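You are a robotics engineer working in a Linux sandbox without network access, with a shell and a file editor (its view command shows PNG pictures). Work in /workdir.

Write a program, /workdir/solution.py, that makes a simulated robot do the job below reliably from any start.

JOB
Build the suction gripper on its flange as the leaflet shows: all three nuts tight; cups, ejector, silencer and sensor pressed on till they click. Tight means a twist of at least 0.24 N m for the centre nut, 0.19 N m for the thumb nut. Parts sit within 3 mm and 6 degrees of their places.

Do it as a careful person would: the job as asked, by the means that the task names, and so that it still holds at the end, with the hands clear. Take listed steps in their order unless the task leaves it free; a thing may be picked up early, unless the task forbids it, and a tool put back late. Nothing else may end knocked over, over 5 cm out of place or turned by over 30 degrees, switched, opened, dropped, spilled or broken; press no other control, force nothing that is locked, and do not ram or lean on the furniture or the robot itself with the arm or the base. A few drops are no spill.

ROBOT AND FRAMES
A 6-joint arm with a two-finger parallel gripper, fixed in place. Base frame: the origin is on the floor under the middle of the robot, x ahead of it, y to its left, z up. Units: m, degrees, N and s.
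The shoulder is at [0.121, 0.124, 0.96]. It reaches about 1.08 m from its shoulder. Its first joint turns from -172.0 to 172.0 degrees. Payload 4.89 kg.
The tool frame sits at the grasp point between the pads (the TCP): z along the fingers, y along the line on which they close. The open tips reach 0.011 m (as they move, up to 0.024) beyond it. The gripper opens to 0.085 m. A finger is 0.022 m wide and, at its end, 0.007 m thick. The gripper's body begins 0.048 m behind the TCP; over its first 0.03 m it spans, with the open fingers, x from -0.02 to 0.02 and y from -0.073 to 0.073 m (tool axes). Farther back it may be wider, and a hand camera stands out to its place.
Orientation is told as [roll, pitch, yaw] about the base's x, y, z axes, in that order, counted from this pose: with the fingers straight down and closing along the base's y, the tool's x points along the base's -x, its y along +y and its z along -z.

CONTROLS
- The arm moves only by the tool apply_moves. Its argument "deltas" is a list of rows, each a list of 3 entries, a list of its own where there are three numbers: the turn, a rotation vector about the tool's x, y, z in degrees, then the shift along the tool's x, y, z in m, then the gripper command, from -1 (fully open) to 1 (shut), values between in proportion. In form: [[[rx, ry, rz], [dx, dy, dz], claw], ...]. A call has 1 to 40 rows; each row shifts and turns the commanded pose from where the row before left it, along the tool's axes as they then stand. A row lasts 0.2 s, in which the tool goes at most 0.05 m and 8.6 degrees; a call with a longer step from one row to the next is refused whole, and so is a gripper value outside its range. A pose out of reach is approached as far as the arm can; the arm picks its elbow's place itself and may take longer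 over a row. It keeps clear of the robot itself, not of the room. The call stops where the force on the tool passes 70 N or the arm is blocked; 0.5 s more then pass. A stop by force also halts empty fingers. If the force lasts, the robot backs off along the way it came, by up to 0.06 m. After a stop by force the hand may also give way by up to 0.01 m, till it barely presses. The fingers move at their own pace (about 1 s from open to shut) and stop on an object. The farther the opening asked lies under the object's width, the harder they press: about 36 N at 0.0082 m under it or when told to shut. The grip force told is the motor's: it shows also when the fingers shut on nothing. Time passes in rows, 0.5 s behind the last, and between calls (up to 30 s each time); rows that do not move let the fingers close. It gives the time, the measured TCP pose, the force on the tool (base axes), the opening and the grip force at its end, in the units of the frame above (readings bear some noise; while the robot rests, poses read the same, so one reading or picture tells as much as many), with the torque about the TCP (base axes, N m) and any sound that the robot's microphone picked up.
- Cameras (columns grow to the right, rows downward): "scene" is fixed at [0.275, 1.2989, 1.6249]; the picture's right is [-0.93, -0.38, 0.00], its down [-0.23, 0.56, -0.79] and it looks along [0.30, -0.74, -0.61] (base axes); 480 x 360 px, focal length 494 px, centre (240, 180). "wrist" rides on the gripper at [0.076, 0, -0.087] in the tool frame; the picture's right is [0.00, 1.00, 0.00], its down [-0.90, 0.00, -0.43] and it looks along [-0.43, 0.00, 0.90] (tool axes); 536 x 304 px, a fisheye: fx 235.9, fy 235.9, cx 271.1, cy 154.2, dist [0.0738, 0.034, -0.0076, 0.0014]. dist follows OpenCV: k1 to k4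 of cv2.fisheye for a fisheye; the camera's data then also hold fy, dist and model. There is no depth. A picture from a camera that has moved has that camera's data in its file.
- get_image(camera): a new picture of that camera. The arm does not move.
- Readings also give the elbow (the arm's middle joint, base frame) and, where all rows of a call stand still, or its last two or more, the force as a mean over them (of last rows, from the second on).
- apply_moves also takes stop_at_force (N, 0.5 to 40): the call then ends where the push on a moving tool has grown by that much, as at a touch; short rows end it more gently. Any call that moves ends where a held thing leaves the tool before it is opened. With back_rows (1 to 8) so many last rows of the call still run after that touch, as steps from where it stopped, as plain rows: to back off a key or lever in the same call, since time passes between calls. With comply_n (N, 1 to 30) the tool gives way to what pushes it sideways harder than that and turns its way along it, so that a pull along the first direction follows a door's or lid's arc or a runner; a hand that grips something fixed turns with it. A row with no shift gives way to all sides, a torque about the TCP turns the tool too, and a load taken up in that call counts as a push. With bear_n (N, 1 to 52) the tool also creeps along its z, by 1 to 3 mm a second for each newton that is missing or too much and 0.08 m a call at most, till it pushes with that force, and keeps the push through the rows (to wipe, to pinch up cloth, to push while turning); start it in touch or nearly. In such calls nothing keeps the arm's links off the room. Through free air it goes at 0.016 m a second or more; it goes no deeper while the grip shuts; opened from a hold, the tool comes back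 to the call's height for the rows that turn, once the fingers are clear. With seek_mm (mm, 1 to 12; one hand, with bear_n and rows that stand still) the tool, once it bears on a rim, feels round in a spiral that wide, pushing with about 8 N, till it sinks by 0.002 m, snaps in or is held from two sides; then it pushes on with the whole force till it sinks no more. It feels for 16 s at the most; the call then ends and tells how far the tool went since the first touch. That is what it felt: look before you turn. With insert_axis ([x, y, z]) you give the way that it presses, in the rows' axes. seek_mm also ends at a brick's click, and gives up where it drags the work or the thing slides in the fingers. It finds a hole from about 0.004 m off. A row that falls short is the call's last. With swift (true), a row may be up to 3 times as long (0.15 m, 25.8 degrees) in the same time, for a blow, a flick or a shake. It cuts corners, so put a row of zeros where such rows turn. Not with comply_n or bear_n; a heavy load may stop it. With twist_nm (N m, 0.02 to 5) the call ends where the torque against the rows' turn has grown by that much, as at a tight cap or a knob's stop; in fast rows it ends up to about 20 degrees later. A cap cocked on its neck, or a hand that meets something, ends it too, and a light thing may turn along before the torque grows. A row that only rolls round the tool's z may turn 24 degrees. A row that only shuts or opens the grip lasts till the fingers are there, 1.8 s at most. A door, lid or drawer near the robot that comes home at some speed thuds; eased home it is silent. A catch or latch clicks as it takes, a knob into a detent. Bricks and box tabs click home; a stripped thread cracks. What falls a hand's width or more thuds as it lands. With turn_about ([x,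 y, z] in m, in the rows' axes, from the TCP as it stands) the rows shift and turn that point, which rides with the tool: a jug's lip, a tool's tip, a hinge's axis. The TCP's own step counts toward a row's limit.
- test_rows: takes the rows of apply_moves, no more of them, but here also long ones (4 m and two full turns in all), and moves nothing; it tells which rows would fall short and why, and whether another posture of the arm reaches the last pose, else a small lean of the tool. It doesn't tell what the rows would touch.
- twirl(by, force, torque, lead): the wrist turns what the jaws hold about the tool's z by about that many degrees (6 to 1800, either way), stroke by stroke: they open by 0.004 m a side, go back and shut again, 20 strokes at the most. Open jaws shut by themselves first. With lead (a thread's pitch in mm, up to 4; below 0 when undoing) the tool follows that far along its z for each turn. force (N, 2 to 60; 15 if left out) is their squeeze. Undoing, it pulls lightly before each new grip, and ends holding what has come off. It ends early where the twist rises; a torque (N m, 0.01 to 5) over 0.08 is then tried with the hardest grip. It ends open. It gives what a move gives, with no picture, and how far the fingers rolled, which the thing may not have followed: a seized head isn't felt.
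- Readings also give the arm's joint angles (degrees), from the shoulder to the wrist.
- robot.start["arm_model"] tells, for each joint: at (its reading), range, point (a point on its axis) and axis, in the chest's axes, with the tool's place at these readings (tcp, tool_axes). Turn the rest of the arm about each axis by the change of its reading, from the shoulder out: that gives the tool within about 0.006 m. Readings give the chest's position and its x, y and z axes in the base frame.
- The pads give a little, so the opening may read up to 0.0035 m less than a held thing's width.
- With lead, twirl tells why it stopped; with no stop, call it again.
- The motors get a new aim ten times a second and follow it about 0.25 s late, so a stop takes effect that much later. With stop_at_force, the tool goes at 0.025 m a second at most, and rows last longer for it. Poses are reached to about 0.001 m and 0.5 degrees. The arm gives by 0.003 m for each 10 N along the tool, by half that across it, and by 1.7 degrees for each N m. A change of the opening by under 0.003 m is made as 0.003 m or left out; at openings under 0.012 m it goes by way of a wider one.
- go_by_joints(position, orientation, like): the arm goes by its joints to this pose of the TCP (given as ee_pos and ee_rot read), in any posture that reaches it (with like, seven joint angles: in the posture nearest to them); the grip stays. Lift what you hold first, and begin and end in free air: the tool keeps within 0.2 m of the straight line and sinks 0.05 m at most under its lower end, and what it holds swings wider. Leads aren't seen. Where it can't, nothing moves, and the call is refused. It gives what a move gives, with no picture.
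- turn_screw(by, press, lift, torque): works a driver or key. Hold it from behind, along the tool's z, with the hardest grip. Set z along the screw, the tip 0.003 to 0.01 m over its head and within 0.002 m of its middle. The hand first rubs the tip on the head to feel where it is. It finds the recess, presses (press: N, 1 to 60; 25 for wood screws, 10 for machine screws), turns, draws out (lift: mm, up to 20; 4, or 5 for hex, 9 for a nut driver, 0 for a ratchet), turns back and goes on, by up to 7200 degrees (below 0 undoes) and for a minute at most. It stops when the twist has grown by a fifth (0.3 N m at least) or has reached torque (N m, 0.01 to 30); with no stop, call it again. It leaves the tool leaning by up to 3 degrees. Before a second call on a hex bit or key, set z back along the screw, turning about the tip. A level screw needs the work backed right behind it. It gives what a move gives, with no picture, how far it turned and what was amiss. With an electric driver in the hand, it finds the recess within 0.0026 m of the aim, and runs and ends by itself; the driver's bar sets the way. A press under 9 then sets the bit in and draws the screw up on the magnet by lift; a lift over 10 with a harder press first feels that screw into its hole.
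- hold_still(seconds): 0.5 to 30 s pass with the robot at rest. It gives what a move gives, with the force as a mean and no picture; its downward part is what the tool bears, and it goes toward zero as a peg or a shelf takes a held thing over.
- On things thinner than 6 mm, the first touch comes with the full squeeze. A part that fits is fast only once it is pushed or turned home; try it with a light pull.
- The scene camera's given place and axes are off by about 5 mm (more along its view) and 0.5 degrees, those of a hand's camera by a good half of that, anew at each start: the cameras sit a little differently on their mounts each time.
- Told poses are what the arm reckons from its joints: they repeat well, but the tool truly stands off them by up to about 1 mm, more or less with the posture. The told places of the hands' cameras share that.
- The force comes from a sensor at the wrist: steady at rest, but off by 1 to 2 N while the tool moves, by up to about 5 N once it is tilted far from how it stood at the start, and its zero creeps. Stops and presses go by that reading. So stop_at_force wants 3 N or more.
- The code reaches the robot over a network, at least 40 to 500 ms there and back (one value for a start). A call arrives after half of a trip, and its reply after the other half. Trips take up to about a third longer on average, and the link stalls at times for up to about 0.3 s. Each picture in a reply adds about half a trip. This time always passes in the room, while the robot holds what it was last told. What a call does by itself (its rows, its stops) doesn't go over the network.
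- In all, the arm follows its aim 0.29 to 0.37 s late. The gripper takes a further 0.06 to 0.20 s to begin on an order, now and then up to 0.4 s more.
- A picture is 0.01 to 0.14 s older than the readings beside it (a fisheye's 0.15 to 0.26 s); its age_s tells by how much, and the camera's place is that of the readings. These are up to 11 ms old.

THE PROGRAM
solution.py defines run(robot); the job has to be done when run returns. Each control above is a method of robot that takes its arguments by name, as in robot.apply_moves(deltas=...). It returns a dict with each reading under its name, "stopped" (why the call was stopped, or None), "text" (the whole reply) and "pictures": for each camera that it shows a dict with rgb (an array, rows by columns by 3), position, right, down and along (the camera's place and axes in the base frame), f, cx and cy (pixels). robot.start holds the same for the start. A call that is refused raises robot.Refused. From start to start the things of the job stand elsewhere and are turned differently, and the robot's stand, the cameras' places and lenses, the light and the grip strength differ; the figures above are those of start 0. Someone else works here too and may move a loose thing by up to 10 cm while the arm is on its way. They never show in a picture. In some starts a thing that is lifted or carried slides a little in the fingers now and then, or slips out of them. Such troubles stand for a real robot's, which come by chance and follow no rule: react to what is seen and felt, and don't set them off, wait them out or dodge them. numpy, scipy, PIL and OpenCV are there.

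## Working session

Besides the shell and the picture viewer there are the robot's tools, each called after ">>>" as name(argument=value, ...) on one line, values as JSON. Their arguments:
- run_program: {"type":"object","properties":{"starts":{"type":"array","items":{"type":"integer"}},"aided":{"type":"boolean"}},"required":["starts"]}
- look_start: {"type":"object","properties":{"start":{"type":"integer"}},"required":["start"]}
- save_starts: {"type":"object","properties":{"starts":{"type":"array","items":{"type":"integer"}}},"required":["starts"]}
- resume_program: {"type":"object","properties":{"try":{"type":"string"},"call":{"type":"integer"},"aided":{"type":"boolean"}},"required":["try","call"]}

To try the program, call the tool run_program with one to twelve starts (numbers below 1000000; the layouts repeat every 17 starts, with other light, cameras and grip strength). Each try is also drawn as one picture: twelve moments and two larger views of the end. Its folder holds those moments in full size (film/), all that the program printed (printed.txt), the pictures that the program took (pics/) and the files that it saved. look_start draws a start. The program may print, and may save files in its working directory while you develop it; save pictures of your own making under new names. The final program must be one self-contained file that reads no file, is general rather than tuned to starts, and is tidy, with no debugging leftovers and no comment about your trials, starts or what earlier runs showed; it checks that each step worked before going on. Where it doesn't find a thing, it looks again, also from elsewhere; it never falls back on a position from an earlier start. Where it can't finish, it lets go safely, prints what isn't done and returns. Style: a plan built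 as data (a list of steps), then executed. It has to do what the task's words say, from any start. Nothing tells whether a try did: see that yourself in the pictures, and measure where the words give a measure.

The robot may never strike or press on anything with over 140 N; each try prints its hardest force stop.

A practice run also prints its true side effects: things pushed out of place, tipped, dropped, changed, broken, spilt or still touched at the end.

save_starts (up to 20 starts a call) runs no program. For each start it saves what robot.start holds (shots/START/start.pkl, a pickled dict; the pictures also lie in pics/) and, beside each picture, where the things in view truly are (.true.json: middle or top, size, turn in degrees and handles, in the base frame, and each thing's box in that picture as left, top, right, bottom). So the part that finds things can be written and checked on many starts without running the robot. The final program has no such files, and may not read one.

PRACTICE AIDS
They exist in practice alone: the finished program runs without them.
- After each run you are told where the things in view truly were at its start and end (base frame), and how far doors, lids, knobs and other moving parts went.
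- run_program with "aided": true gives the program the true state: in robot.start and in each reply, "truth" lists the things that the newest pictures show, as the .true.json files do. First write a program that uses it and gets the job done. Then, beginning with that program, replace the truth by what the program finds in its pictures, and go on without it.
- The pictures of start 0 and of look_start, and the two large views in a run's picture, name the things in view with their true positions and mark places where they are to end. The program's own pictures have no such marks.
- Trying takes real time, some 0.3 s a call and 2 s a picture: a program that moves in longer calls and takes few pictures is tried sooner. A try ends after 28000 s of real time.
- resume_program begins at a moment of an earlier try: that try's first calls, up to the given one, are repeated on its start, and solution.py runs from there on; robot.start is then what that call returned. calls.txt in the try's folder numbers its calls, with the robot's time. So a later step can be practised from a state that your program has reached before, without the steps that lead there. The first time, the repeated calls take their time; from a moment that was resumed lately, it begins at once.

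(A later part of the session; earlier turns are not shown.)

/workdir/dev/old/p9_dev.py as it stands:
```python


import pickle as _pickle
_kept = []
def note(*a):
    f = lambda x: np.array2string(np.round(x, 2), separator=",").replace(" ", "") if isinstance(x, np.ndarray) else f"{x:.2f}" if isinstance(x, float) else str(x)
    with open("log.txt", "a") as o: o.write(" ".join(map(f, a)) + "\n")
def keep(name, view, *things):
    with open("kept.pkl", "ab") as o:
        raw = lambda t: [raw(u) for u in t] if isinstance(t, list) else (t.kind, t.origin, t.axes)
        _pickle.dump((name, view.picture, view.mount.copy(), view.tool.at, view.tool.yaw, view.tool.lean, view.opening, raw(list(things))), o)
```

```bash
cd /workdir/dev; cat p4_room.py p5_hand.py
```

```text
# ---------------------------------------------------------------- planning

ROUGH_BENCH_HEIGHT = 740.0
TRAVEL_HEIGHT, WAY_GAP = 95.0, 12.0
LINK_RADIUS, PAD_DEPTH, FLOOR_GAP = 60.0, 5.0, 0.6
LEANS = range(-64, 45, 4)
TOO_COSTLY = 60.0


def bounds(thing):
    hull = thing.world(thing.shape.hull)
    return Block("grey", *np.stack([hull.min(0), hull.max(0)], 1))


def least_gap(blocks, points, far=40.0):
    low, high = np.min([b.low for b in blocks], 0) - far, np.max([b.high for b in blocks], 0) + far
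    near = points[((points > low) & (points < high)).all(1)]
    return min(far, *(block.distance(near).min() for block in blocks)) if len(near) else far


def by_cost(options):
    """The options that are worth having, cheapest first; each begins with its cost."""
    return sorted((option for option in options if option[0] < TOO_COSTLY), key=lambda option: option[0])


@dataclass(frozen=True, eq=False)
class Grasp:
    """The hand comes down at the entry; that is beside the pose where something overhangs the part."""
    pose: Pose
    entry: Pose
    grip: Grip
    opening: float
    cost: float


class Room:
    """What stands where, and the poses and ways that keep clear of it."""

    def __init__(self, reach):
        self.reach, self.level = reach, ROUGH_BENCH_HEIGHT
        self.fixed, self.loose, self.to_come, self.lost = [], [], [], []
        self.clutter = np.empty((0, 3))

    @property
    def flange(self):
        return self.fixed[0]

    @property
    def things(self):
        return self.fixed + self.loose

    def lose(self, part):
        """The part is not where it was thought to be."""
        self.loose = without(self.loose, part)
        self.lost.append(part)

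    def stands(self, part):
        """Whether the part is upright on the bench."""
        return part.tilt < 3 and abs(part.origin[2] - self.level) < 2

    def undersides(self, also=()):
        return [thing.points[thing.shape.points[:, 2] < 0.1] for thing in [*self.fixed, *also]
                if thing.kind in ("beam", "cross arm")]

    def covered(self, part, also=()):
        return any(underside[0, 2] > part.middle[2] and cdist(part.points[::5, :2], underside[:, :2]).min() < 5
                   for underside in self.undersides(also))

    def obstacles(self, but=None, also=(), from_above=True):
        """Points on all things. For a hand from above, what overhangs the bench counts all the way down."""
        things = [*self.things, *also]
        points = [self.clutter] + [thing.points for thing in (without(things, but) if but else things)]
        for underside in self.undersides(also) if from_above else ():
            points += [underside - drop * Z for drop in np.arange(9, underside[0, 2] - self.level, 9)]
        return np.concatenate(points)

    def gaps(self, pose, fingers, points, load=None, spare=12.0):
        """The least gap at the fingers, and at the rest of the arm with its load; None out of reach."""
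        posture = self.reach.posture(pose, spare)
        if posture is None:
            return None
        local = pose.local(points[apart(points, pose.at) < 330])
        links = np.concatenate([np.linspace(a, b, 8) for a, b in zip(posture[1], posture[1][1:])])
        tall = points[points[:, 2] > links[:, 2].min() - 100]
        body = min(least_gap(HAND_BLOCKS + ([] if load is None else [bounds(load)]), local),
                   min(pose.world(block.hull)[:, 2].min() for block in HAND_BLOCKS) - self.level,
                   cdist(links, tall).min(initial=links[:, 2].min() - self.level) - LINK_RADIUS)
        return least_gap(fingers, local), body

    def crowding(self, pose, opening, points, load=None):
        """A cost that grows as the hand comes near other things."""
        gaps = self.gaps(pose, finger_blocks(round(opening)), points, load)
        if not gaps or not self.reach.posture(pose.shifted(55 * Z), spare=4):
            return np.inf
        fingers, body = gaps
        return (max(0, 8 - fingers) * 0.5 + max(0, 3 - fingers) * 6 + max(0, 20 - body) * 0.2 + max(0, 6 - body) * 6
                + abs(self.reach.posture(pose)[0]) / 90)

    # Ways

    def hover(self, pose, fingers, load):
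        """The lowest pose straight above from which the hand can go sideways."""
        points, best = self.obstacles(), pose
        for rise in range(20, 150, 10):
            gaps = self.gaps(pose.shifted(rise * Z), fingers, points, load, spare=3)
            if gaps is None:
                break
            best = pose.shifted(rise * Z)
            if min(gaps) > WAY_GAP + 2 and best.at[2] > self.level + TRAVEL_HEIGHT:
                break
        return best

    def route(self, start, goal, fingers, load):
        """Corners of a way to the goal: the first that keeps clear, or else the roomiest."""
        points = self.obstacles()
        best, best_gap = None, 3.0
        for path in self.ways(start, goal):
            poses = [pose for a, b in zip([start] + path, path) for pose in a.steps_to(b, 15)]
            if all(self.reach.posture(pose, spare=2) for pose in poses):
                gap = np.inf
                for pose in poses[:-1]:
                    gap = min(gap, *self.gaps(pose, fingers, points, load, spare=2))
                    if gap <= best_gap:
                        break
                if gap > WAY_GAP:
                    return path
                if gap > best_gap:
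                    best, best_gap = path, gap
        if best is None:
            raise Trouble("there is no clear way")
        return best

    def ways(self, start, goal):
        yield [goal]
        for rise in (0, 25, 50, 90, 140):
            height = max(start.at[2], goal.at[2]) + rise
            a, b = (pose.shifted((height - pose.at[2]) * Z) for pose in (start, goal))
            yield [a, b, goal]
            inner_a, inner_b = (replace(pose, at=self.drawn_in(pose.at)) for pose in (a, b))
            yield [inner_a, inner_b, goal]
            yield [a, inner_a, inner_b, b, goal]

    def drawn_in(self, point):
        """The point brought toward the robot, to where the hand can turn freely."""
        radius = apart(point, self.reach.base)
        return point + unit((point - self.reach.base) * (1, 1, 0)) * (np.clip(radius - 100, 450, 680) - radius)

    def viewpoint(self, target, distance, yaw, slant=23.0, lean=0.0, past=()):
        """A pose from which the camera sees the target past some things; the sight line slants from the fingers."""
        points, facing, options = self.obstacles(), self.reach.facing(target), []
        yaws = [(yaw, 0), (facing, 5)] + [(facing + way, 60) for way in (-90, 90, 160)]
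        for more, (way, cost), farther in product(range(0, 50, 8), yaws, (0, 50, 110)):
            pose = Pose(np.zeros(3), way, lean + more)
            eye = target - (distance + farther) * pose.axes @ turn(Y, -slant) @ Z
            hidden = any(thing.hides(target[None], eye)[0] for thing in past)
            options.append((cost + more + farther / 4 + 200 * hidden,
                            self.reach.unwound(pose.shifted(eye - pose.world(CAMERA_AT)))))
        for _, pose in sorted(options, key=lambda option: option[0]):
            if min(self.gaps(pose, FINGER_SWEEP, points) or [0]) > WAY_GAP + 2:
                return pose
        raise Trouble("there is no place to look from")

    # Grasps

    def holds(self, part, grips, leans):
        """Every way of having the part between the pads, with a cost for the way itself."""
        for rank, grip in enumerate(grips):
            closing = np.cross(Z, part.axes[:, 2]) if grip.across is None else part.axes @ grip.across
            if grip.across is None and abs(part.axes[2, 2]) > 0.9:
                yaws = self.reach.facing(part.origin) + np.arange(0, 360, 15)
            elif abs(closing[2]) < 0.25 and grip.lying:
                yaws = bearing(closing) + np.array([-90, 90])
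            else:
                continue
            tip, centre = tip_reach(grip.width), part.world(grip.centre)
            floor = part.world(part.shape.hull)[:, 2].min()
            for yaw, lean in product(yaws, leans):
                pose = Pose(np.zeros(3), yaw, lean)
                pose = pose.shifted(centre - pose.world((np.clip(lean / 6, -6, 6), 0, tip - PAD_DEPTH)))
                lowest = pose.world([(x, 0, tip) for x in (-11, 11)])[:, 2].min()
                pose = pose.shifted(max(0.0, floor + FLOOR_GAP - lowest) * Z)
                if pose.local(centre)[2] < tip - 0.5:
                    yield self.reach.unwound(pose), grip, 10 * bool(rank or lean) + 2 * rank + abs(lean) / 8

    def grasps(self, part, holds, most, also=()):
        """The cheapest grasps among these holds, for a hand from above; further things may be thought to be there."""
        if self.covered(part, also):
            return []
        points, best = self.obstacles(part, also), []
        for pose, grip, cost in sorted(holds, key=lambda hold: hold[2]):
            if len(best) < most or cost < best[-1].cost:
                options = by_cost((cost + more + self.crowding(pose, opening, points), opening)
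                                  for opening, more in ((grip.width + 13, 0), (grip.width + 7, 2)))
                best += [Grasp(pose, pose, grip, opening, total) for total, opening in options[:1]]
                best = sorted(best, key=lambda grasp: grasp.cost)[:most]
        return best

    def straight_holds(self, part):
        """Holds of an upright part from straight above, in the grip to mount it with."""
        return self.holds(part, SORTS[part.kind].grips[:1], [0]) if part.upright else []

    def straight_grasp(self, part, also=()):
        return next(iter(self.grasps(part, self.straight_holds(part), 1, also)), None)

    def side_grasps(self, part, holds):
        """Grasps in which the leaning hand comes down beside the part and then goes in level."""
        filled, bare, found = self.obstacles(part), self.obstacles(part, from_above=False), []
        for pose, grip, cost in holds:
            opening, load = grip.width + 10, part.seen_from(pose)
            entry = pose.shifted(-60 * unit(pose.axes[:, 2] * (1, 1, 0)) + 3 * Z)
            if abs(pose.lean) >= 24 and pose.lean % 8 == 0 and not self.covered(load.carried_by(entry)):
                cost += self.crowding(entry, opening, filled, load)
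                if cost < TOO_COSTLY:
                    cost += max(self.crowding(on_way, opening, bare) for on_way in entry.steps_to(pose, 12))
                    found.append(Grasp(pose, entry, grip, opening, cost))
        return sorted((grasp for grasp in found if grasp.cost < TOO_COSTLY), key=lambda grasp: grasp.cost)

    # Setting down

    def placings(self, load, place, opening, period, points):
        """Costs and poses, cheapest first, that bring the load to the place, turned by any multiple of the period."""
        poses = (Pose.of(np.zeros(3), turn(Z, spin) @ place.axes @ load.axes.T) for spin in np.arange(0, 360, period))
        poses = (self.reach.unwound(pose.shifted(place.middle - pose.world(load.middle))) for pose in poses)
        return by_cost((self.crowding(pose, opening, points), pose) for pose in poses)

    def free_spots(self, part, count=6):
        """Places for the part (cost, spot, turn): roomy, near, within easy reach and off what is going to be built."""
        spots = ground_grid(self.flange.origin, self.flange.axes, 400, 170, 10).reshape(-1, 3)
        taken = np.concatenate([self.obstacles(part)] + [seat.points for seat in self.to_come])
        low, tall = KDTree(taken[:, :2]), KDTree(taken[taken[:, 2] > self.level + 55, :2])
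        outline = (part.points - part.middle)[np.linspace(0, len(part.points) - 1, 24, dtype=int)]
        spins = np.arange(0, 180, 15 if part.shape.radius > 40 else 180)
        room = np.array([low.query((spots[:, None] + outline @ turn(Z, spin).T)[..., :2])[0].min(1) for spin in spins])
        costs = (np.maximum(0, 45 - room.max(0)) ** 2 / 40 + 20 * np.maximum(0, 12 - room.max(0))
                 + np.maximum(0, 95 - tall.query(spots[:, :2])[0]) ** 2 / 40 + apart(spots, part.middle) / 40
                 + np.maximum(0, abs(apart(spots, self.reach.base) - 600) - 180) / 4)
        best = []
        for _ in range(count):
            i = costs.argmin()
            best.append((costs[i], spots[i] * (1, 1, 0), spins[room[:, i].argmax()] * Z))
            costs[apart(spots, spots[i]) < 70] = np.inf
        return best

    def swings(self, part, tilt):
        """Holds from which a turn about the pads brings the part to that tilt, each with the part as it then is."""
        for pose, grip, cost in self.holds(part, SORTS[part.kind].grips, LEANS):
            for swing in {tilt - part.tilt, part.tilt - tilt}:
                swung = part.moved(0, swing * pose.axes[:, 1])
                if LEANS[0] <= pose.lean - swing <= LEANS[-1] and abs(swung.tilt - tilt) < 3:
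                    yield pose, grip, cost, swung

    def handy(self, part, points):
        """Whether the part can be taken well from where it is, to be mounted or else to be raised."""
        holds = self.straight_holds(part) if part.upright else self.swings(part, part.next_tilt)
        return any(self.crowding(pose, grip.width + 13, points) < (6 if part.upright else 15)
                   for pose, grip, *_ in holds)

    def setting_down(self, load, axes, opening, spots, points):
        """Costs and poses that set the load down with these axes, where it can be taken again to good effect."""
        for cost, spot, spin in spots:
            place = resting(load.kind, turn(spin) @ axes, self.level).moved(spot)
            for crowding, pose in self.placings(load, place, opening, 180 if load.shape.radius > 40 else 15, points):
                if self.handy(load.carried_by(pose), points):
                    yield cost - spots[0][0] + crowding, pose
                    break

    def relaying(self, part):
        """The part, a grasp and a pose that bring it to a free spot, nearer to upright if that can be done; or None."""
        spots, points = self.free_spots(part), self.obstacles(part)
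        turned = sorted((part.moved(0, end * part.axes[:, 0]) for end in SORTS[part.kind].ends), key=lambda p: p.tilt)
        for part, tilt in [(part, part.next_tilt) for part in turned] + [(turned[0], turned[0].tilt)]:
            swung = {pose: (grip, cost, thing) for pose, grip, cost, thing in self.swings(part, tilt)}
            holds = [(pose, grip, cost) for pose, (grip, cost, _) in swung.items()]
            for grasp in self.grasps(part, holds, 8) or self.side_grasps(part, holds):
                load, axes = part.seen_from(grasp.pose), swung[grasp.pose][2].axes
                for _, pose in by_cost(self.setting_down(load, axes, grasp.opening, spots, points)):
                    return part, grasp, pose
        return None


# ------------------------------------------------------------------ the hand

class Hand:
    """Speaks to the robot. It keeps track of the pose that it was last told, of its load and of what was heard."""

    def __init__(self, robot, room):
        self.robot, self.room = robot, room
        self.mount = np.zeros(6)
        self.asked = FULL_OPENING
        self.load = self.grasp = None
        self.heard = ""
        self.read(robot.start)
        self.aim_at, self.aim_axes = self.at, self.axes

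    def read(self, reply):
        self.at = 1e3 * np.array(reply["ee_pos"], float)
        self.axes = Rotation.from_euler("xyz", reply["ee_rot"], degrees=True).as_matrix() @ FINGERS_DOWN
        self.opening = 1e3 * reply["gripper_width"]
        self.heard += f" {reply.get('heard') or ''}"
        joints = reply["joint angles"]
        self.pose = Pose.of(self.at, self.axes, joints[0] - joints[-1])

    @property
    def claw(self):
        return 1 - 2 * self.asked / FULL_OPENING

    @property
    def aim(self):
        return Pose.of(self.aim_at, self.aim_axes, self.pose.yaw)

    @property
    def clicked(self):
        return "snap" in self.heard or "click" in self.heard

    @property
    def held(self):
        return self.load.carried_by(self)

    @property
    def fingers(self):
        """The space that the fingers may take up on a way."""
        return FINGER_SWEEP if self.load is None else finger_blocks(round(self.opening))

    def world(self, p):
        return np.asarray(p, float) @ self.axes.T + self.at

    def local(self, p):
        return (p - self.at) @ self.axes

    def call(self, control, free=False, **arguments):
        """Runs a control and tells why it stopped, if it did. Readings scatter, so a free move only nudges the aim."""
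        try:
            reply = getattr(self.robot, control)(**arguments)
        except self.robot.Refused as refusal:
            self.aim_at, self.aim_axes = self.at, self.axes
            raise Trouble(f"a move was refused: {refusal}") from refusal
        self.read(reply)
        gain = 0.5 if free and not reply["stopped"] and np.linalg.norm(self.at - self.aim_at) < 1.5 else 1.0
        twist = Rotation.from_matrix(self.axes @ self.aim_axes.T).as_rotvec(degrees=True)
        self.aim_at = self.aim_at + gain * (self.at - self.aim_at)
        self.aim_axes = turn(twist, 0.6 * gain if free else gain) @ self.aim_axes
        if self.load is not None and not self.fits(self.grasp.grip):
            fallen, self.load = self.held, None
            self.room.lose(fallen)
            raise Trouble(f"the {fallen.kind} slipped out of the fingers")
        return reply["stopped"]

    def fits(self, grip):
        """Whether the opening is that of this grip; soft parts give."""
        return 0.65 * grip.width - 1 < self.opening < grip.width + 2.5

    def row_to(self, pose):
        spin = Rotation.from_matrix(self.aim_axes.T @ pose.axes).as_rotvec(degrees=True)
        shift = (pose.at - self.aim_at) @ self.aim_axes
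        self.aim_at, self.aim_axes = pose.at, pose.axes
        return [spin.tolist(), (shift / 1e3).tolist(), self.claw]

    def roll(self, angles, **options):
        """A row for each turn about the fingers' axis."""
        rows = [[[0.0, 0.0, angle], [0.0] * 3, self.claw] for angle in angles]
        return self.call("apply_moves", free=not options, deltas=rows, **options)

    def rest(self, rows, **options):
        return self.roll([0.0] * rows, **options)

    def move(self, *path, step=45.0, **options):
        """Goes through the poses in straight lines, and tells why it stopped, if it did."""
        poses = []
        for a, b in zip((self.pose,) + path, path):
            poses += poses[-1:] + a.steps_to(b, step)
        for first in range(0, len(poses), 40):
            rows = [self.row_to(pose) for pose in poses[first:first + 40]]
            stopped = self.call("apply_moves", free=True, deltas=rows, **options)
            if stopped:
                return stopped
        return None

    def travel(self, goal):
        stopped = self.move(*self.room.route(self.pose, goal, self.fingers, self.load))
        if stopped:
            raise Trouble(f"the way was cut short: {stopped}")

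    def hover(self, pose):
        return self.room.hover(pose, self.fingers, self.load)

    def rise(self, **options):
        stopped = self.move(self.hover(self.pose), step=20, **options)
        if stopped:
            raise Trouble(f"rising was cut short: {stopped}")

    def touch(self, pose, beyond=4.0):
        """Goes down to a pose where a touch is due, gently at the end; tells whether there was one."""
        return bool(self.move(pose.shifted(4 * Z), step=5, stop_at_force=5)
                    or self.move(pose.shifted(-beyond * Z), step=1.5, stop_at_force=4))

    def ask_opening(self, opening):
        """The fingers go there during the next move."""
        self.asked = float(np.clip(opening, 0, FULL_OPENING))

    def await_fingers(self):
        if abs(self.opening - self.asked) > 2.5:
            self.rest(4)

    def set_opening(self, opening):
        self.ask_opening(opening)
        self.rest(1)

    def look(self, target, distance, yaw=None, **aim):
        return self.look_from(self.room.viewpoint(target, distance, self.pose.yaw if yaw is None else yaw, **aim))

    def look_from(self, pose):
        """A picture is older than its readings, so the arm rests a moment before it."""
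        self.ask_opening(FULL_OPENING)
        self.travel(pose)
        self.rest(1)
        picture = self.robot.get_image(camera="wrist")["pictures"]["wrist"]
        return View(picture, self.mount, self.pose, round(self.opening))

    def overview(self):
        return View(self.robot.get_image(camera="scene")["pictures"]["scene"])

    def grip(self, part, grasp):
        """Closes the fingers on the part, which they bring to the middle and square to the pads."""
        self.ask_opening(grasp.opening)
        self.travel(self.hover(grasp.entry))
        self.await_fingers()
        way = [grasp.pose] if grasp.entry is grasp.pose else [grasp.entry, grasp.pose]
        if self.move(*way, step=5, stop_at_force=6) and np.linalg.norm(self.at - grasp.pose.at) > 2:
            self.move(replace(grasp.entry, at=np.r_[grasp.entry.at[:2], self.at[2] + 3]), step=10)
            raise Trouble(f"the fingers met something at the {part.kind}")
        self.set_opening(0)
        self.grasp = grasp
        self.room.loose = without(self.room.loose, part)
        if not self.fits(grasp.grip):
            self.room.lose(part)
            self.set_opening(grasp.opening)
            self.move(grasp.entry, step=10)
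            raise Trouble(f"the {part.kind} was not between the fingers")
        load = part.seen_from(self)
        load = load.moved(-load.world(grasp.grip.centre)[1] * Y)
        if grasp.grip.across is not None:
            skew = wrap(90 - bearing(load.axes @ grasp.grip.across), 180)
            load = load.moved(0, skew * Z, load.world(grasp.grip.centre))
        if load.shape.round and part.upright:
            load = load.moved(0, load.axes[:, 2] * bearing(X @ load.axes))
        self.load = load

    def take(self, part, grasp):
        self.grip(part, grasp)
        if grasp.entry is not grasp.pose:
            self.move(grasp.pose.shifted(3 * Z), grasp.entry, step=5, stop_at_force=8)
        self.rise()

    def let_go(self):
        self.load = None
        self.set_opening(self.grasp.opening)
        self.rise()

    def set_down(self, pose):
        self.travel(self.hover(pose))
        self.touch(pose)
        put = self.held
        self.room.loose.append(resting(put.kind, put.axes, self.room.level).moved(put.middle * (1, 1, 0)))
        self.let_go()

    def recover(self):
        """Leaves the hand clear and empty: what it holds goes back on the bench."""
        self.rest(4)
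        if self.load is None:
            self.set_opening(max(self.asked, self.opening + 6))
            self.rise()
            return
        self.rise(stop_at_force=25)
        room, held = self.room, self.held
        puts = by_cost(room.setting_down(self.load, held.axes, self.grasp.opening, room.free_spots(held),
                                         room.obstacles()))
        self.set_down(puts[0][1] if puts else self.grasp.entry)
```

```bash
cd /workdir/dev; cat p6_job.py p9_dev.py
```

```text
# ----------------------------------------------------------------- the plan

@dataclass(frozen=True)
class Step:
    """One part goes onto the part of an earlier step; its seat is told in that part's frame."""
    title: str
    kind: str
    onto: str
    seat: tuple
    entry: float            # the height over its seat at which it first meets its mate
    finish: str = "lower"   # or "screw", "press"
    torque: float = 0.0     # the least twist that counts as tight, N m
    pitch: float = 0.0

    def seat_on(self, built):
        return Thing(self.kind, built[self.onto].world(self.seat), built[self.onto].axes)


ENDS = {"left": -1, "right": 1}
CORNERS = [(end, side, sign) for end in ENDS for side, sign in (("far", 1), ("near", -1))]
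PIN_DEPTH, SLEEVE_HEIGHT, SENSOR_DEPTH, SILENCER_DEPTH = 14.0, 24.0, 12.0, 7.0

PLAN = [
    *[Step(f"{end} pin", "pin", "flange", (PIN_X * sign, 0, BLOCK_TOP - PIN_DEPTH), PIN_DEPTH)
      for end, sign in ENDS.items()],
    Step("beam", "beam", "flange", (0, 0, BLOCK_TOP), STUD_TOP - BLOCK_TOP),
    Step("centre nut", "centre nut", "beam", (0, 0, BEAM_THICK), STUD_TOP - BLOCK_TOP - BEAM_THICK,
         "screw", torque=0.24, pitch=1.25),
    *[Step(f"{end} cross arm", "cross arm", "beam", (GROOVE_X * sign, 0, GROOVE_FLOOR), BEAM_STUD_TOP - GROOVE_FLOOR)
      for end, sign in ENDS.items()],
    *[Step(f"{end} thumb nut", "thumb nut", f"{end} cross arm", (0, 0, ARM_THICK),
           BEAM_STUD_TOP - GROOVE_FLOOR - ARM_THICK, "screw", torque=0.19, pitch=1.0) for end in ENDS],
    *[Step(f"{side} {end} sleeve", "sleeve", f"{end} cross arm", (0, POST_Y * sign, ARM_THICK), POST_TOP - ARM_THICK)
      for end, side, sign in CORNERS],
    *[Step(f"{side} {end} cup", "cup", f"{side} {end} sleeve", (0, 0, SLEEVE_HEIGHT),
           POST_TOP - ARM_THICK - SLEEVE_HEIGHT, "press") for end, side, _ in CORNERS],
    Step("sensor", "sensor", "beam", (-SOCKET_X, 0, BEAM_THICK - SENSOR_DEPTH), SENSOR_DEPTH, "press"),
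    Step("ejector", "ejector", "beam", (SOCKET_X, 0, BEAM_THICK), NIPPLE_TOP - BEAM_THICK, "press"),
    Step("silencer", "silencer", "ejector", (0, 0, EJECTOR_TOP - SILENCER_DEPTH), SILENCER_DEPTH, "press"),
]


# ------------------------------------------------------------------ looking

class Scout:
    """Finds the flange and the parts, and keeps the room up to date."""

    def __init__(self, hand, wanted):
        self.hand, self.room, self.wanted = hand, hand.room, wanted
        self.first_views = []

    def flange_hints(self):
        """Likely places of the flange: by the scene camera first, then by looking round with the hand's."""
        reach, height = self.room.reach, (self.room.level + 20) * Z
        yield from flange_guesses(self.hand.overview(), ground_grid(400 * X + height, np.eye(3), 800, 1200, 5), 5)[:3]
        for way in (0, 35, -35, 70, -70):
            spot = reach.base * (1, 1, 0) + turn(Z, way) @ X * 600 + height
            view = self.hand.look(spot, 430, reach.facing(spot))
            yield from flange_guesses(view, ground_grid(spot, np.eye(3), 400, 400, 5), 5)[:1]

    def find_flange(self):
        """The flange, its y pointing away from the robot, and the view that shows it."""
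        room = self.room
        for hint in self.flange_hints():
            view = self.hand.look(hint, 240, room.reach.facing(hint), slant=20)
            closer = flange_guesses(view, ground_grid(hint, np.eye(3), 150, 150, 3), 3)
            flange = Thing("flange", np.r_[(closer[0] if len(closer) else hint)[:2], room.level])
            flange = align(flange, [view], [], 18, 1.5, np.arange(0, 180, 4))
            flange = refine(flange, [view], [], ON_BENCH + slides((Z, 5)))
            if support(flange, [view]) > PLAUSIBLE:
                return flange.moved(0, 180 * Z * (flange.axes[:, 1] @ (flange.origin - room.reach.base) < 0)), view
        raise GiveUp("the flange was not found")

    def feel_level(self, flange):
        """The bench's height, by a touch on the flange's stud."""
        hand = self.hand
        over = self.room.reach.unwound(Pose(flange.world((0, 0, STUD_TOP + tip_reach(0) + 16)), flange.yaw + 90))
        hand.set_opening(0)
        hand.travel(over)
        felt = hand.move(over.shifted(-32 * Z), step=2, stop_at_force=4)
        level = hand.at[2] - tip_reach(0) - STUD_TOP
        hand.move(over.shifted(60 * Z))
        if not felt:
            raise Trouble("the flange's stud was not felt")
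        return level

    def survey(self, shift=0):
        """Two rows of pictures over the part of the bench round the flange."""
        flange = self.room.flange
        return [self.hand.look(flange.world((side * (x + shift), y + shift / 2, 0)), 290, flange.yaw + 90,
                               slant=20, lean=5)
                for side, y in ((1, -110), (-1, 140)) for x in range(-400, 401 - shift, 200)]

    def work_area(self):
        return self.room.flange.world((0, 60, 0)), 540, 340

    def get_bearings(self):
        """Finds the flange, calibrates the hand's camera on it and takes stock of the bench."""
        hand, room = self.hand, self.room
        flange, first = self.find_flange()
        views = [first] + [hand.look(flange.world((0, 0, 40)), 170, flange.yaw + way, slant=15) for way in (0, 180, 90)]
        flange = calibrate(flange, views, hand.mount)
        room.level = flange.origin[2] = self.feel_level(flange)
        room.fixed = [calibrate(flange, views, hand.mount)]
        wide = self.survey()
        flange = refine(room.flange, views + wide, [], ON_BENCH, (4, 3, 2, 2, 1.5, 1.5), mount=hand.mount)
        room.fixed = [flange, replace(flange, kind="nest")]
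        room.fixed.append(Search(wide, room.fixed, flange.axes, *self.work_area()).leaflet())
        self.take_stock(wide, *self.work_area())
        self.first_views = views + wide

    def take_stock(self, views, centre, half_x, half_y):
        """Brings what is known of a patch of the bench up to date with these views."""
        room, axes, doubtful = self.room, self.room.flange.axes, []

        def within(points):
            return (abs((points - centre) @ axes[:, :2]) < (half_x, half_y)).all(-1)

        for part in [part for part in room.loose if within(part.middle)]:
            others = around(room.things, part)
            near = [view for view in showing(views, part.middle, things=others)
                    if view.unhidden(part.points, others).mean() > 0.5]
            if near:
                score, fit = max((settled(part.moved(0, end * Z), near, others) for end in SORTS[part.kind].alike),
                                 key=lambda fit: fit[0])
                part.origin, part.axes = fit.origin, fit.axes
                if score < PLAUSIBLE:
                    room.loose.remove(part)
                    doubtful.append((score, part))
        search = Search(views, room.things, axes, centre, half_x, half_y)
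        for kind in SORTS:
            room.loose += search.find(kind, self.missing(kind))
        for score, part in doubtful:
            if self.missing(part.kind) and score > FAINT and not any(overlap(part, other) for other in room.loose):
                room.loose.append(part)
                search.blank([part])
            elif self.missing(part.kind):
                room.lose(part)
        room.clutter = np.concatenate([room.clutter[~within(room.clutter)], search.clutter()])

    def missing(self, kind):
        return self.wanted[kind] - sum(part.kind == kind for part in self.room.loose)

    def search_round(self, place):
        flange = self.room.flange
        views = [self.hand.look(place + flange.axes @ (side * 70, -20, 0), 290, flange.yaw + 90, slant=12)
                 for side in SIDES]
        self.take_stock(views, place, 220, 180)

    def hunt(self, kind, centre, half_x, half_y, most):
        """Repeats some of the first pictures, and looks for a part of this kind in what has changed since."""
        hand, room = self.hand, self.room
        points = room.obstacles()
        clear = [view for view in self.first_views if min(room.gaps(view.tool, FINGER_SWEEP, points) or [0]) > WAY_GAP]
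        nearest = sorted(clear, key=lambda view: np.linalg.norm(view.eye - centre)
                         + 200 * ~view.shows(view.project(centre[None]))[0])[:most]
        pairs = [(view, hand.look_from(view.tool)) for view in clear if view in nearest]
        hunt = Hunt(kind, pairs, room.fixed, room.loose, room.level)
        rough = hunt.find(ground_grid(centre, room.flange.axes, half_x, half_y, 3.5), 3.5)
        if rough:
            views = [hand.look(rough.middle, 165 + 0.5 * rough.shape.radius, room.flange.yaw + way, lean=8,
                               past=room.fixed) for way in (0, 90, 180)]
            room.loose.append(hunt.examine(rough, views))
            room.clutter = room.clutter[apart(room.clutter, rough.middle) > rough.shape.radius + 15]

    def searches(self, kind):
        """Looks ever more widely; yields after each search."""
        room = self.room
        for part in [part for part in room.lost if part.kind == kind][::-1]:
            place = np.r_[part.middle[:2], room.level]
            if room.stands(part):
                yield self.search_round(place)
            yield self.hunt(kind, place, 200, 200, most=7)
        yield self.hunt(kind, *self.work_area(), most=len(self.first_views))
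        for shift in (0, 100):
            yield self.take_stock(self.survey(shift), *self.work_area())

    def search_for(self, kind):
        """Looks for the missing parts of this kind; in the end, one that is known will do."""
        if self.missing(kind):
            any(not self.missing(kind) for _ in self.searches(kind))
        self.room.lost = [part for part in self.room.lost if part.kind != kind]
        if self.missing(kind) == self.wanted[kind]:
            raise GiveUp(f"no {kind} was found")

    def confirm(self, part):
        """The part as it is seen from close by; None if it is no longer there."""
        room = self.room
        grasp = room.straight_grasp(part)
        view = self.hand.look(part.middle, 165 + 0.4 * part.shape.radius, grasp and grasp.pose.yaw, past=room.fixed)
        self.take_stock([view], np.r_[part.middle[:2], room.level], *[70 + part.shape.radius] * 2)
        return next((seen for seen in room.loose if seen.kind == part.kind and apart(seen.middle, part.middle) < 12),
                    None)

    def sight(self, kind):
        """The loose part of this kind that is most in the way, just seen from close by."""
        room = self.room
        for _ in range(6):
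            self.search_for(kind)
            part = self.confirm(min((part for part in room.loose if part.kind == kind),
                                    key=lambda part: apart(part.middle, room.flange.origin)))
            if part:
                return part
        raise Trouble(f"the {kind} is never where it was last seen")

    def measure(self, part):
        """Corrects, in place, a mounted part that has some play."""
        view = self.hand.look(part.middle, 140 + 0.6 * part.shape.radius, part.yaw + 90 * (part.kind == "beam"))
        others = around(self.room.things, part)
        fit = refine(part, [view], others, slides((X, 2), (Y, 2)) + spins((Z, 2)), (5, 3, 2, 1.5))
        if part.kind == "beam":
            fit = right_way_round(fit, [view], others)
        if edge_support(fit, [view], others) > 0.5:
            part.origin, part.axes = fit.origin, fit.axes


# ------------------------------------------------------------------ the work

ATTEMPTS = 9
CARRIERS = ("beam", "cross arm")
SEATED = 2.2            # the most that a part's top may stand off its due height
ASTRAY = 7.0            # how far beside its seat a part may be when it finds a hole
TORQUE_MARGIN = 1.5


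class Fitter:
    """Carries out the steps."""

    def __init__(self, robot, plan):
        self.plan = plan
        self.room = Room(Reach(robot.start))
        self.hand = Hand(robot, self.room)
        self.scout = Scout(self.hand, Counter(step.kind for step in plan))
        self.built = {}
        self.tight = False

    def persist(self, title, action):
        """Repeats the action till it tells of success, and clears the hand after each trouble."""
        troubled = False
        for _ in range(ATTEMPTS):
            try:
                if troubled:
                    self.hand.recover()
                troubled = False
                if action():
                    return
            except Trouble as trouble:
                print(f"{title}: {trouble}")
                troubled = True
        raise GiveUp(f"all attempts at the {title} failed")

    def prepare(self):
        self.scout.get_bearings()
        self.built["flange"] = self.room.flange
        seats = dict(self.built)
        for step in self.plan:
            seats[step.title] = step.seat_on(seats)
        self.room.to_come = [seats[step.title] for step in self.plan]
        return True

    def carry_out(self, step):
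        seat, vacant = step.seat_on(self.built), True

        def attempt():
            nonlocal vacant
            if vacant:
                self.make_room(step)
                self.fetch(step.kind)
                vacant = False
                self.put_on(step, seat)
            vacant = not self.verify(step, seat)
            return not vacant

        self.persist(step.title, attempt)
        self.built[step.title] = seat
        self.scout.wanted[step.kind] -= 1
        if step.kind in CARRIERS or step.finish == "screw":
            carrier = seat if step.kind in CARRIERS else self.built[step.onto]
            self.persist(step.title, lambda: self.scout.measure(carrier) or True)

    def leave(self):
        """Ends with the hand empty, open and well above the work."""
        for _ in range(2):
            try:
                self.hand.recover()
                self.hand.ask_opening(FULL_OPENING)
                self.hand.move(self.hand.pose.shifted(60 * Z))
                return
            except Trouble as trouble:
                print(f"leaving: {trouble}")

    # Getting a part

    def relay(self, part):
        """Moves the part to where it is handier; tells whether there was a way to."""
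        way = self.room.relaying(part)
        if way:
            self.hand.take(*way[:2])
            self.hand.set_down(way[2])
        return bool(way)

    def make_room(self, step):
        """Moves out the parts that would be hard to take once the beam and the cross arms are over them."""
        room = self.room
        for part in list(room.loose) if step.kind in CARRIERS else ():
            last = max(i for i, later in enumerate(self.plan) if later.kind == part.kind)
            by_then = room.to_come[self.plan.index(step):last]
            if part in room.loose and any(seat.kind in CARRIERS for seat in around(by_then, part, 40)):
                now, then = room.straight_grasp(part), room.straight_grasp(part, by_then)
                if not then or then.cost > max(7, now.cost + 1):
                    seen = self.scout.confirm(part)
                    if seen:
                        self.relay(seen)

    def fetch(self, kind):
        """Ends holding a part of this kind upright, in the grip to mount it with."""
        for moves in range(5):
            part = self.scout.sight(kind)
            grasp = self.room.stands(part) and self.room.straight_grasp(part)
            if grasp and grasp.cost < 14 + 15 * moves or not self.relay(part):
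                if not grasp:
                    raise Trouble(f"there is no way to take the {kind}")
                self.hand.take(part, grasp)
                return
        raise Trouble(f"the {kind} could not be set down for a good grip")

    # Mounting it

    def put_on(self, step, seat):
        hand, room = self.hand, self.room
        self.tight, hand.heard = False, ""
        hand.grasp = replace(hand.grasp, opening=hand.grasp.grip.width + 10)
        period = 90 if seat.shape.round else SORTS[step.kind].period
        options = room.placings(hand.load, seat, hand.grasp.opening, period, room.obstacles())
        if not options:
            raise Trouble("there is no room for the hand at the seat")
        over = options[0][1].shifted((step.entry + 10) * Z)
        hand.travel(hand.hover(over.shifted(-17 * Z)))
        hand.move(over, step=15)
        self.lower(step, seat)
        if step.finish == "press" and not hand.clicked:
            hand.rest(8, bear_n=28)
        if step.finish == "screw":
            self.tighten(step)
        room.fixed.append(seat)
        hand.let_go()

    def lower(self, step, seat):
        """Lowers the load onto its mate, and feels for the hole where it stops short."""
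        hand = self.hand
        enough = {"lower": 1.5, "screw": step.entry - 3, "press": step.entry - 4}[step.finish]

        def gap():
            return hand.held.origin[2] - seat.origin[2]

        hand.move(hand.aim.shifted(-(gap() + 2) * Z), step=2.5, stop_at_force=6)
        for _ in range(3):
            before = gap()
            if before < enough or hand.clicked:
                break
            hand.rest(3, bear_n=12, seek_mm=5)
            if apart(hand.held.origin, seat.origin) > ASTRAY:
                raise Trouble(f"the {step.kind} does not find its seat")
            if gap() > before - 1 and not seat.shape.round:
                hand.roll([0.7] * 3 + [-0.7] * 6 + [0.7] * 3, bear_n=8)
        if gap() > step.entry - 2.5 and not hand.clicked:
            raise Trouble(f"the {step.kind} does not go on")
        if gap() < -SEATED and not hand.clicked:
            raise Trouble(f"the {step.kind} went past its seat")

    def tighten(self, step):
        """Spins the nut down; the jaws let go of it between strokes."""
        self.hand.load = None
        for _ in range(5):
            stopped = self.hand.call("twirl", by=1800, torque=TORQUE_MARGIN * step.torque, lead=step.pitch)
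            if stopped:
                self.tight = "rose to the torque" in stopped and "crack" not in self.hand.heard
                return

    # Checking it

    def feel(self, step, seat, push=0):
        """Sets the finger tips on the part, and tells how high it stood over its seat; None if it is not there."""
        hand, room, sort = self.hand, self.room, SORTS[step.kind]
        grasp = room.straight_grasp(seat)
        if not grasp:
            raise Trouble("there is no room for the hand at the seat")
        top = replace(grasp.pose, at=seat.world((0, 0, sort.top + tip_reach(sort.straddle))))
        hand.ask_opening(sort.straddle)
        hand.travel(hand.hover(top.shifted(max(0, step.entry - 15) * Z)))
        hand.await_fingers()
        felt = hand.touch(top)
        height = hand.at[2] - top.at[2]
        if felt and push:
            hand.rest(10, bear_n=push)
        hand.rise()
        return height if felt and height > -SEATED else None

    def home(self, step, height):
        return height < SEATED and {"lower": True, "screw": self.tight, "press": self.hand.clicked}[step.finish]

    def verify(self, step, seat):
        """Whether the part sits home and fast. If not, the seat is left vacant for another attempt."""
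        room = self.room
        room.fixed = [thing for thing in room.fixed if thing is not seat] + [seat]
        height = self.feel(step, seat)
        if height is not None and height < step.entry - 2 and not self.home(step, height) and step.finish != "screw":
            self.feel(step, seat, push=32 if step.finish == "press" else 10)
            height = self.feel(step, seat)
        if height is not None and self.home(step, height):
            return True
        room.fixed.remove(seat)
        if height is not None and height < step.entry - 2:
            room.loose.append(seat.moved(height * Z))
            if step.finish == "screw":
                self.undo(step, room.loose[-1])
        elif self.scout.missing(step.kind) and not any(part.kind == step.kind for part in room.lost):
            room.lose(seat)
        return False

    def undo(self, step, nut):
        """Takes off a nut that has caught its thread badly, and puts it back on the bench."""
        hand = self.hand
        hand.grip(nut, self.room.straight_grasp(nut))
        load, hand.load = hand.load, None
        for _ in range(4):
            if hand.call("twirl", by=-1800, torque=2 * TORQUE_MARGIN * step.torque, lead=-step.pitch):
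                break
        hand.set_opening(0)
        hand.load = load
        hand.recover()


def run(robot):
    fitter = Fitter(robot, PLAN)
    try:
        fitter.persist("survey of the bench", fitter.prepare)
        for step in PLAN:
            fitter.carry_out(step)
        print("The gripper is built.")
    except GiveUp as reason:
        print(f"Stopped: {reason}.")
        print("Not done:", ", ".join(step.title for step in PLAN if step.title not in fitter.built))
    fitter.leave()


import pickle as _pickle, functools as _ft, traceback as _tb
_now = [0.0]
def _fmt(x):
    if isinstance(x, np.ndarray): return np.array2string(np.round(x, 1), separator=",").replace(" ", "")
    if isinstance(x, float): return f"{x:.2f}"
    if isinstance(x, Thing): return f"<{x.kind} {_fmt(x.origin)} t{x.tilt}>"
    if isinstance(x, Step): return x.title
    if isinstance(x, Pose): return f"<P {_fmt(x.at)} y{x.yaw:.0f} L{x.lean:.0f}>"
    if isinstance(x, Grasp): return f"<G L{x.pose.lean:.0f} c{x.cost:.0f}{' SIDE' * (x.entry is not x.pose)}>"
    return str(x)
def note(*a):
    with open("log.txt", "a") as o: o.write(f"{_now[0]:.0f} " + " ".join(map(_fmt, a)) + "\n")
def _wrap(cls, name, before=None, after=None):
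    f = getattr(cls, name)
    @_ft.wraps(f)
    def g(self, *a, **k):
        if before: before(self, *a, **k)
        r = f(self, *a, **k)
        if after: after(self, r, *a, **k)
        return r
    setattr(cls, name, g)
def _read(self, r, reply):
    _now[0] = reply["time_s"]; self.reply = reply
    if reply.get("heard"): note("    heard", reply["heard"])
    s = reply.get("stopped")
    if s and not any(k in s for k in ("it sank and bears", "changed by as much", "rose to the torque")): note("    stopped", s[:150])
def _called(self, r, control, free=False, **k):
    if control == "twirl" or "bear_n" in k:
        note("   ", control if control == "twirl" else "seek" if "seek_mm" in k else f"bear{k['bear_n']}", self.at - self._was, "w", self.opening, "F", np.array(self.reply["ft_force"]), self.reply.get("fingers rolled", ""), (r or "")[:30])
def _keep(self, view, *a, **k):
    raw = lambda t: [raw(u) for u in t] if isinstance(t, list) else (t.kind, t.origin.copy(), t.axes.copy())
    with open("kept.pkl", "ab") as o:
        _pickle.dump((_now[0], view.picture, view.mount.copy(), view.tool.at, view.tool.yaw, view.tool.lean, view.opening, raw([self.room.loose, self.room.fixed]), self.room.clutter, self.room.level), o)
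    self._view = view
_wrap(Hand, "read", after=_read)
_wrap(Hand, "call", before=lambda s, *a, **k: setattr(s, "_was", s.at), after=_called)
_wrap(Hand, "look_from", after=_keep)
_wrap(Hand, "grip", after=lambda s, r, p, g: note("  grip", p.kind, g, "w", s.opening, "off", s.local(g.pose.at)))
_wrap(Hand, "set_down", before=lambda s, p: note("  set_down", s.load.kind, p))
_wrap(Hand, "recover", before=lambda s: note("  RECOVER", s.load))
_wrap(Room, "lose", before=lambda s, p: note("  LOSE", p))
_wrap(Scout, "get_bearings", after=lambda s, r: note("flange", s.room.flange, s.hand.mount, {k: s.missing(k) for k in SORTS if s.missing(k)}))
_wrap(Scout, "confirm", before=lambda s, p: setattr(s, "_o", p.origin.copy()), after=lambda s, r, p: note("  confirm", p.kind, r, *((r.origin - s._o, support(r, [s.hand._view], around(s.room.things, r))) if r else ())))
_wrap(Scout, "search_round", before=lambda s, p: note("  LOOK ROUND", p))
_wrap(Scout, "hunt", before=lambda s, k, c, *a, **kw: note("  HUNT", k, c, *a))
_wrap(Hunt, "find", after=lambda s, r, *a: note("  rough", *((r.middle, r.tilt, s.score(r)) if r else ("none",))))
_wrap(Hunt, "examine", after=lambda s, r, *a: note("  examined", r.middle, r.tilt, " ".join(f"{t.tilt}:{v:.2f}" for v, t in s.options)))
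_wrap(Scout, "survey", before=lambda s, *a: note("  survey", *a))
_wrap(Scout, "measure", before=lambda s, p: setattr(s, "_o", (p.origin.copy(), p.yaw)), after=lambda s, r, p: note("  measure", p.kind, p.origin - s._o[0], p.yaw - s._o[1]))
_wrap(Fitter, "carry_out", before=lambda s, st: note("STEP", st))
_wrap(Fitter, "lower", after=lambda s, r, st, seat: note("  lowered", s.hand.held.origin - seat.origin, "w", s.hand.opening))
_wrap(Fitter, "feel", after=lambda s, r, st, seat, **k: note("  feel", st.kind, r, k or ""))
_wrap(Fitter, "undo", before=lambda s, st, p: note("  UNDO", p))
_print = print
def print(*a):
    note("PRINT", *a); _print(*a)
```

>>> run_program(starts=[1,2,3,4])

```text
start 1: the program ran to its end; ended at 421 s after 249 calls; force stops 0; side effects: none; picture: runs/015_start1/film.png
truly, at the start (base frame, m): dowel pin middle [0.872, 0.26, 0.754], turned -179.0 degrees; gripper beam middle [0.74, 0.377, 0.757], turned 92.0 degrees; cross arm middle [0.595, 0.464, 0.762], turned -96.0 degrees; spacer sleeve middle [0.679, 0.37, 0.752], turned -117.0 degrees; spacer sleeve middle [0.561, 0.387, 0.752], turned -66.0 degrees; cross arm middle [0.741, 0.567, 0.762], turned -109.0 degrees; spacer sleeve middle [0.502, 0.398, 0.752], turned -89.0 degrees; spacer sleeve middle [0.451, 0.557, 0.752], turned -30.0 degrees; centre nut middle [0.577, 0.663, 0.751], turned -35.0 degrees; thumb nut middle [0.485, 0.633, 0.748], turned -121.0 degrees; suction cup middle [0.508, 0.333, 0.753], turned 120.0 degrees; suction cup middle [0.508, -0.028, 0.753], turned -74.0 degrees; thumb nut middle [0.483, 0.491, 0.748], turned 102.0 degrees; suction cup middle [0.506, 0.085, 0.753], turned 3.0 degrees; suction cup middle [0.611, 0.169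, 0.753], turned 16.0 degrees; vacuum ejector middle [0.589, -0.064, 0.757], turned -104.0 degrees
truly, at the end (base frame, m): gripper beam middle [0.635, 0.285, 0.801], turned -89.0 degrees; cross arm middle [0.595, 0.464, 0.762], turned -96.0 degrees; spacer sleeve middle [0.625, 0.421, 0.752], turned -115.0 degrees; spacer sleeve middle [0.505, 0.265, 0.752], turned -81.0 degrees; cross arm middle [0.741, 0.567, 0.762], turned -109.0 degrees; spacer sleeve middle [0.502, 0.398, 0.752], turned -89.0 degrees; spacer sleeve middle [0.451, 0.557, 0.752], turned -30.0 degrees; centre nut middle [0.577, 0.663, 0.751], turned -35.0 degrees; thumb nut middle [0.485, 0.633, 0.748], turned -121.0 degrees; suction cup middle [0.508, 0.333, 0.753], turned 120.0 degrees; suction cup middle [0.508, -0.028, 0.753], turned -74.0 degrees; thumb nut middle [0.483, 0.491, 0.748], turned 102.0 degrees; suction cup middle [0.506, 0.085, 0.753], turned 3.0 degrees; suction cup middle [0.636, 0.065, 0.753], turned 1.0 degrees; vacuum ejector middle [0.589, -0.064, 0.757], turned -104.0 degrees; silencer middle [0.561, 0.082, 0.752], turned -169.0 degrees
left pin: the pin slipped out of the fingers
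right pin: the pin slipped out of the fingers
beam: the beam slipped out of the fingers
Done.

start 2: the program ran to its end; ended at 272 s after 158 calls; force stops 0; side effects: none; picture: runs/015_start2/film.png
truly, at the start (base frame, m): dowel pin middle [0.512, 0.073, 0.754], turned -97.0 degrees; dowel pin middle [0.476, 0.157, 0.754], turned 74.0 degrees; gripper beam middle [0.729, 0.209, 0.757], turned -100.0 degrees; cross arm middle [0.713, 0.433, 0.762], turned 64.0 degrees; spacer sleeve middle [0.71, 0.647, 0.752], turned -81.0 degrees; spacer sleeve middle [0.514, 0.45, 0.752], turned 162.0 degrees; cross arm middle [0.804, 0.524, 0.762], turned 85.0 degrees; spacer sleeve middle [0.676, 0.583, 0.752], turned -70.0 degrees; spacer sleeve middle [0.447, 0.323, 0.752], turned 11.0 degrees; centre nut middle [0.447, 0.47, 0.751], turned 167.0 degrees; thumb nut middle [0.594, 0.332, 0.748], turned 71.0 degrees; suction cup middle [0.789, -0.006, 0.753], turned -112.0 degrees; suction cup middle [0.798, 0.048, 0.753], turned -75.0 degrees; thumb nut middle [0.588, 0.392, 0.748], turned 110.0 degrees; suction cup middle [0.469, -0.156, 0.753], turned 83.0 degrees; suction cup middle [0.444, -0.02, 0.753], turned -117.0 degrees
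truly, at the end (base frame, m): dowel pin middle [0.512, 0.073, 0.754], turned -97.0 degrees; dowel pin middle [0.594, 0.249, 0.788], turned -133.0 degrees; gripper beam middle [0.729, 0.209, 0.757], turned -100.0 degrees; cross arm middle [0.713, 0.433, 0.762], turned 64.0 degrees; spacer sleeve middle [0.514, 0.45, 0.752], turned 162.0 degrees; cross arm middle [0.804, 0.524, 0.762], turned 85.0 degrees; spacer sleeve middle [0.447, 0.323, 0.752], turned 11.0 degrees; centre nut middle [0.447, 0.47, 0.751], turned 167.0 degrees; thumb nut middle [0.594, 0.332, 0.748], turned 71.0 degrees; suction cup middle [0.789, -0.006, 0.753], turned -112.0 degrees; suction cup middle [0.798, 0.048, 0.753], turned -75.0 degrees; thumb nut middle [0.588, 0.392, 0.748], turned 110.0 degrees; suction cup middle [0.469, -0.156, 0.753], turned 83.0 degrees; suction cup middle [0.444, -0.02, 0.753], turned -117.0 degrees; vacuum ejector middle [0.434, 0.182, 0.757], turned -40.0 degrees; silencer middle [0.796, -0.155, 0.752], turned 151.0 degrees
left pin: the pin slipped out of the fingers
left pin: the fingers met something at the pin
left pin: the fingers met something at the pin
left pin: the fingers met something at the pin
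left pin: the fingers met something at the pin
left pin: the fingers met something at the pin
left pin: the fingers met something at the pin
left pin: the fingers met something at the pin
Stopped: all attempts at the left pin failed.

start 3: the program ran to its end; ended at 383 s after 254 calls; force stops 0; side effects: none; picture: runs/015_start3/film.png
truly, at the start (base frame, m): dowel pin middle [0.535, 0.126, 0.754], turned -169.0 degrees; dowel pin middle [0.646, 0.178, 0.754], turned 72.0 degrees; gripper beam middle [0.451, 0.26, 0.757], turned 96.0 degrees; cross arm middle [0.77, 0.326, 0.762], turned -81.0 degrees; spacer sleeve middle [0.622, 0.385, 0.752], turned 119.0 degrees; spacer sleeve middle [0.573, 0.49, 0.752], turned -177.0 degrees; cross arm middle [0.686, 0.631, 0.762], turned 103.0 degrees; spacer sleeve middle [0.717, 0.556, 0.752], turned -116.0 degrees; spacer sleeve middle [0.524, 0.421, 0.752], turned -22.0 degrees; centre nut middle [0.581, 0.442, 0.751], turned 120.0 degrees; thumb nut middle [0.441, 0.454, 0.748], turned 81.0 degrees; suction cup middle [0.766, 0.246, 0.753], turned 19.0 degrees; suction cup middle [0.853, 0.006, 0.753], turned -113.0 degrees; thumb nut middle [0.431, 0.724, 0.748], turned 160.0 degrees; suction cup middle [0.637, -0.087, 0.753], turned -150.0 degrees; suction cup middle [0.622, 0.117, 0.753], turned -168.0 degrees
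truly, at the end (base frame, m): dowel pin middle [0.535, 0.126, 0.754], turned -169.0 degrees; dowel pin middle [0.58, 0.298, 0.788], turned 161.0 degrees; gripper beam middle [0.451, 0.26, 0.757], turned 96.0 degrees; cross arm middle [0.77, 0.326, 0.762], turned -81.0 degrees; spacer sleeve middle [0.622, 0.385, 0.752], turned 119.0 degrees; spacer sleeve middle [0.573, 0.49, 0.752], turned -177.0 degrees; cross arm middle [0.686, 0.631, 0.762], turned 103.0 degrees; spacer sleeve middle [0.717, 0.556, 0.752], turned -116.0 degrees; spacer sleeve middle [0.524, 0.421, 0.752], turned -22.0 degrees; centre nut middle [0.581, 0.442, 0.751], turned 120.0 degrees; thumb nut middle [0.441, 0.454, 0.748], turned 81.0 degrees; suction cup middle [0.766, 0.246, 0.753], turned 19.0 degrees; suction cup middle [0.853, 0.006, 0.753], turned -113.0 degrees; suction cup middle [0.637, -0.087, 0.753], turned -150.0 degrees; suction cup middle [0.622, 0.117, 0.753], turned -168.0 degrees; vacuum ejector middle [0.575, 0.172, 0.757], turned -151.0 degrees
left pin: the pin slipped out of the fingers
left pin: the fingers met something at the pin
left pin: the fingers met something at the pin
left pin: the fingers met something at the pin
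left pin: the fingers met something at the pin
left pin: the fingers met something at the pin
left pin: the fingers met something at the pin
left pin: the fingers met something at the pin
Stopped: all attempts at the left pin failed.

start 4: the program ran to its end; ended at 620 s after 397 calls; force stops 0; side effects: none; picture: runs/015_start4/film.png
truly, at the start (base frame, m): dowel pin middle [0.575, 0.506, 0.754], turned -118.0 degrees; gripper beam middle [0.759, 0.414, 0.757], turned -72.0 degrees; cross arm middle [0.758, 0.77, 0.762], turned -132.0 degrees; spacer sleeve middle [0.445, 0.479, 0.752], turned -1.0 degrees; spacer sleeve middle [0.47, 0.366, 0.752], turned -146.0 degrees; cross arm middle [0.715, 0.619, 0.762], turned 134.0 degrees; spacer sleeve middle [0.519, 0.593, 0.752], turned -89.0 degrees; spacer sleeve middle [0.563, 0.643, 0.752], turned 44.0 degrees; centre nut middle [0.553, 0.703, 0.751], turned -148.0 degrees; thumb nut middle [0.466, 0.689, 0.748], turned -105.0 degrees; suction cup middle [0.562, 0.089, 0.753], turned -159.0 degrees; suction cup middle [0.646, 0.186, 0.753], turned -82.0 degrees; thumb nut middle [0.627, 0.473, 0.748], turned -131.0 degrees; suction cup middle [0.662, 0.286, 0.753], turned -117.0 degrees; suction cup middle [0.479, 0.006, 0.753], turned -88.0 degrees; vacuum ejector middle [0.488, 0.294, 0.757], turned -37.0 degrees
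truly, at the end (base frame, m): dowel pin middle [0.709, 0.252, 0.744], turned -63.0 degrees; dowel pin middle [0.771, 0.034, 0.754], turned -40.0 degrees; gripper beam middle [0.759, 0.415, 0.757], turned -72.0 degrees; cross arm middle [0.758, 0.77, 0.762], turned -132.0 degrees; spacer sleeve middle [0.445, 0.479, 0.752], turned -1.0 degrees; spacer sleeve middle [0.47, 0.366, 0.752], turned -146.0 degrees; cross arm middle [0.715, 0.619, 0.762], turned 134.0 degrees; spacer sleeve middle [0.519, 0.593, 0.752], turned -89.0 degrees; spacer sleeve middle [0.563, 0.643, 0.752], turned 44.0 degrees; centre nut middle [0.553, 0.703, 0.751], turned -148.0 degrees; thumb nut middle [0.466, 0.689, 0.748], turned -105.0 degrees; suction cup middle [0.562, 0.089, 0.753], turned -159.0 degrees; suction cup middle [0.646, 0.186, 0.753], turned -82.0 degrees; thumb nut middle [0.623, 0.478, 0.748], turned -139.0 degrees; suction cup middle [0.662, 0.286, 0.753], turned -117.0 degrees; suction cup middle [0.479, 0.006, 0.753], turned -88.0 degrees
left pin: the pin slipped out of the fingers
left pin: the fingers met something at the pin
left pin: the fingers met something at the pin
left pin: the fingers met something at the pin
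left pin: the pin was not between the fingers
left pin: there is no way to take the pin
left pin: the pin was not between the fingers
left pin: the pin was not between the fingers
Stopped: all attempts at the left pin failed.
```

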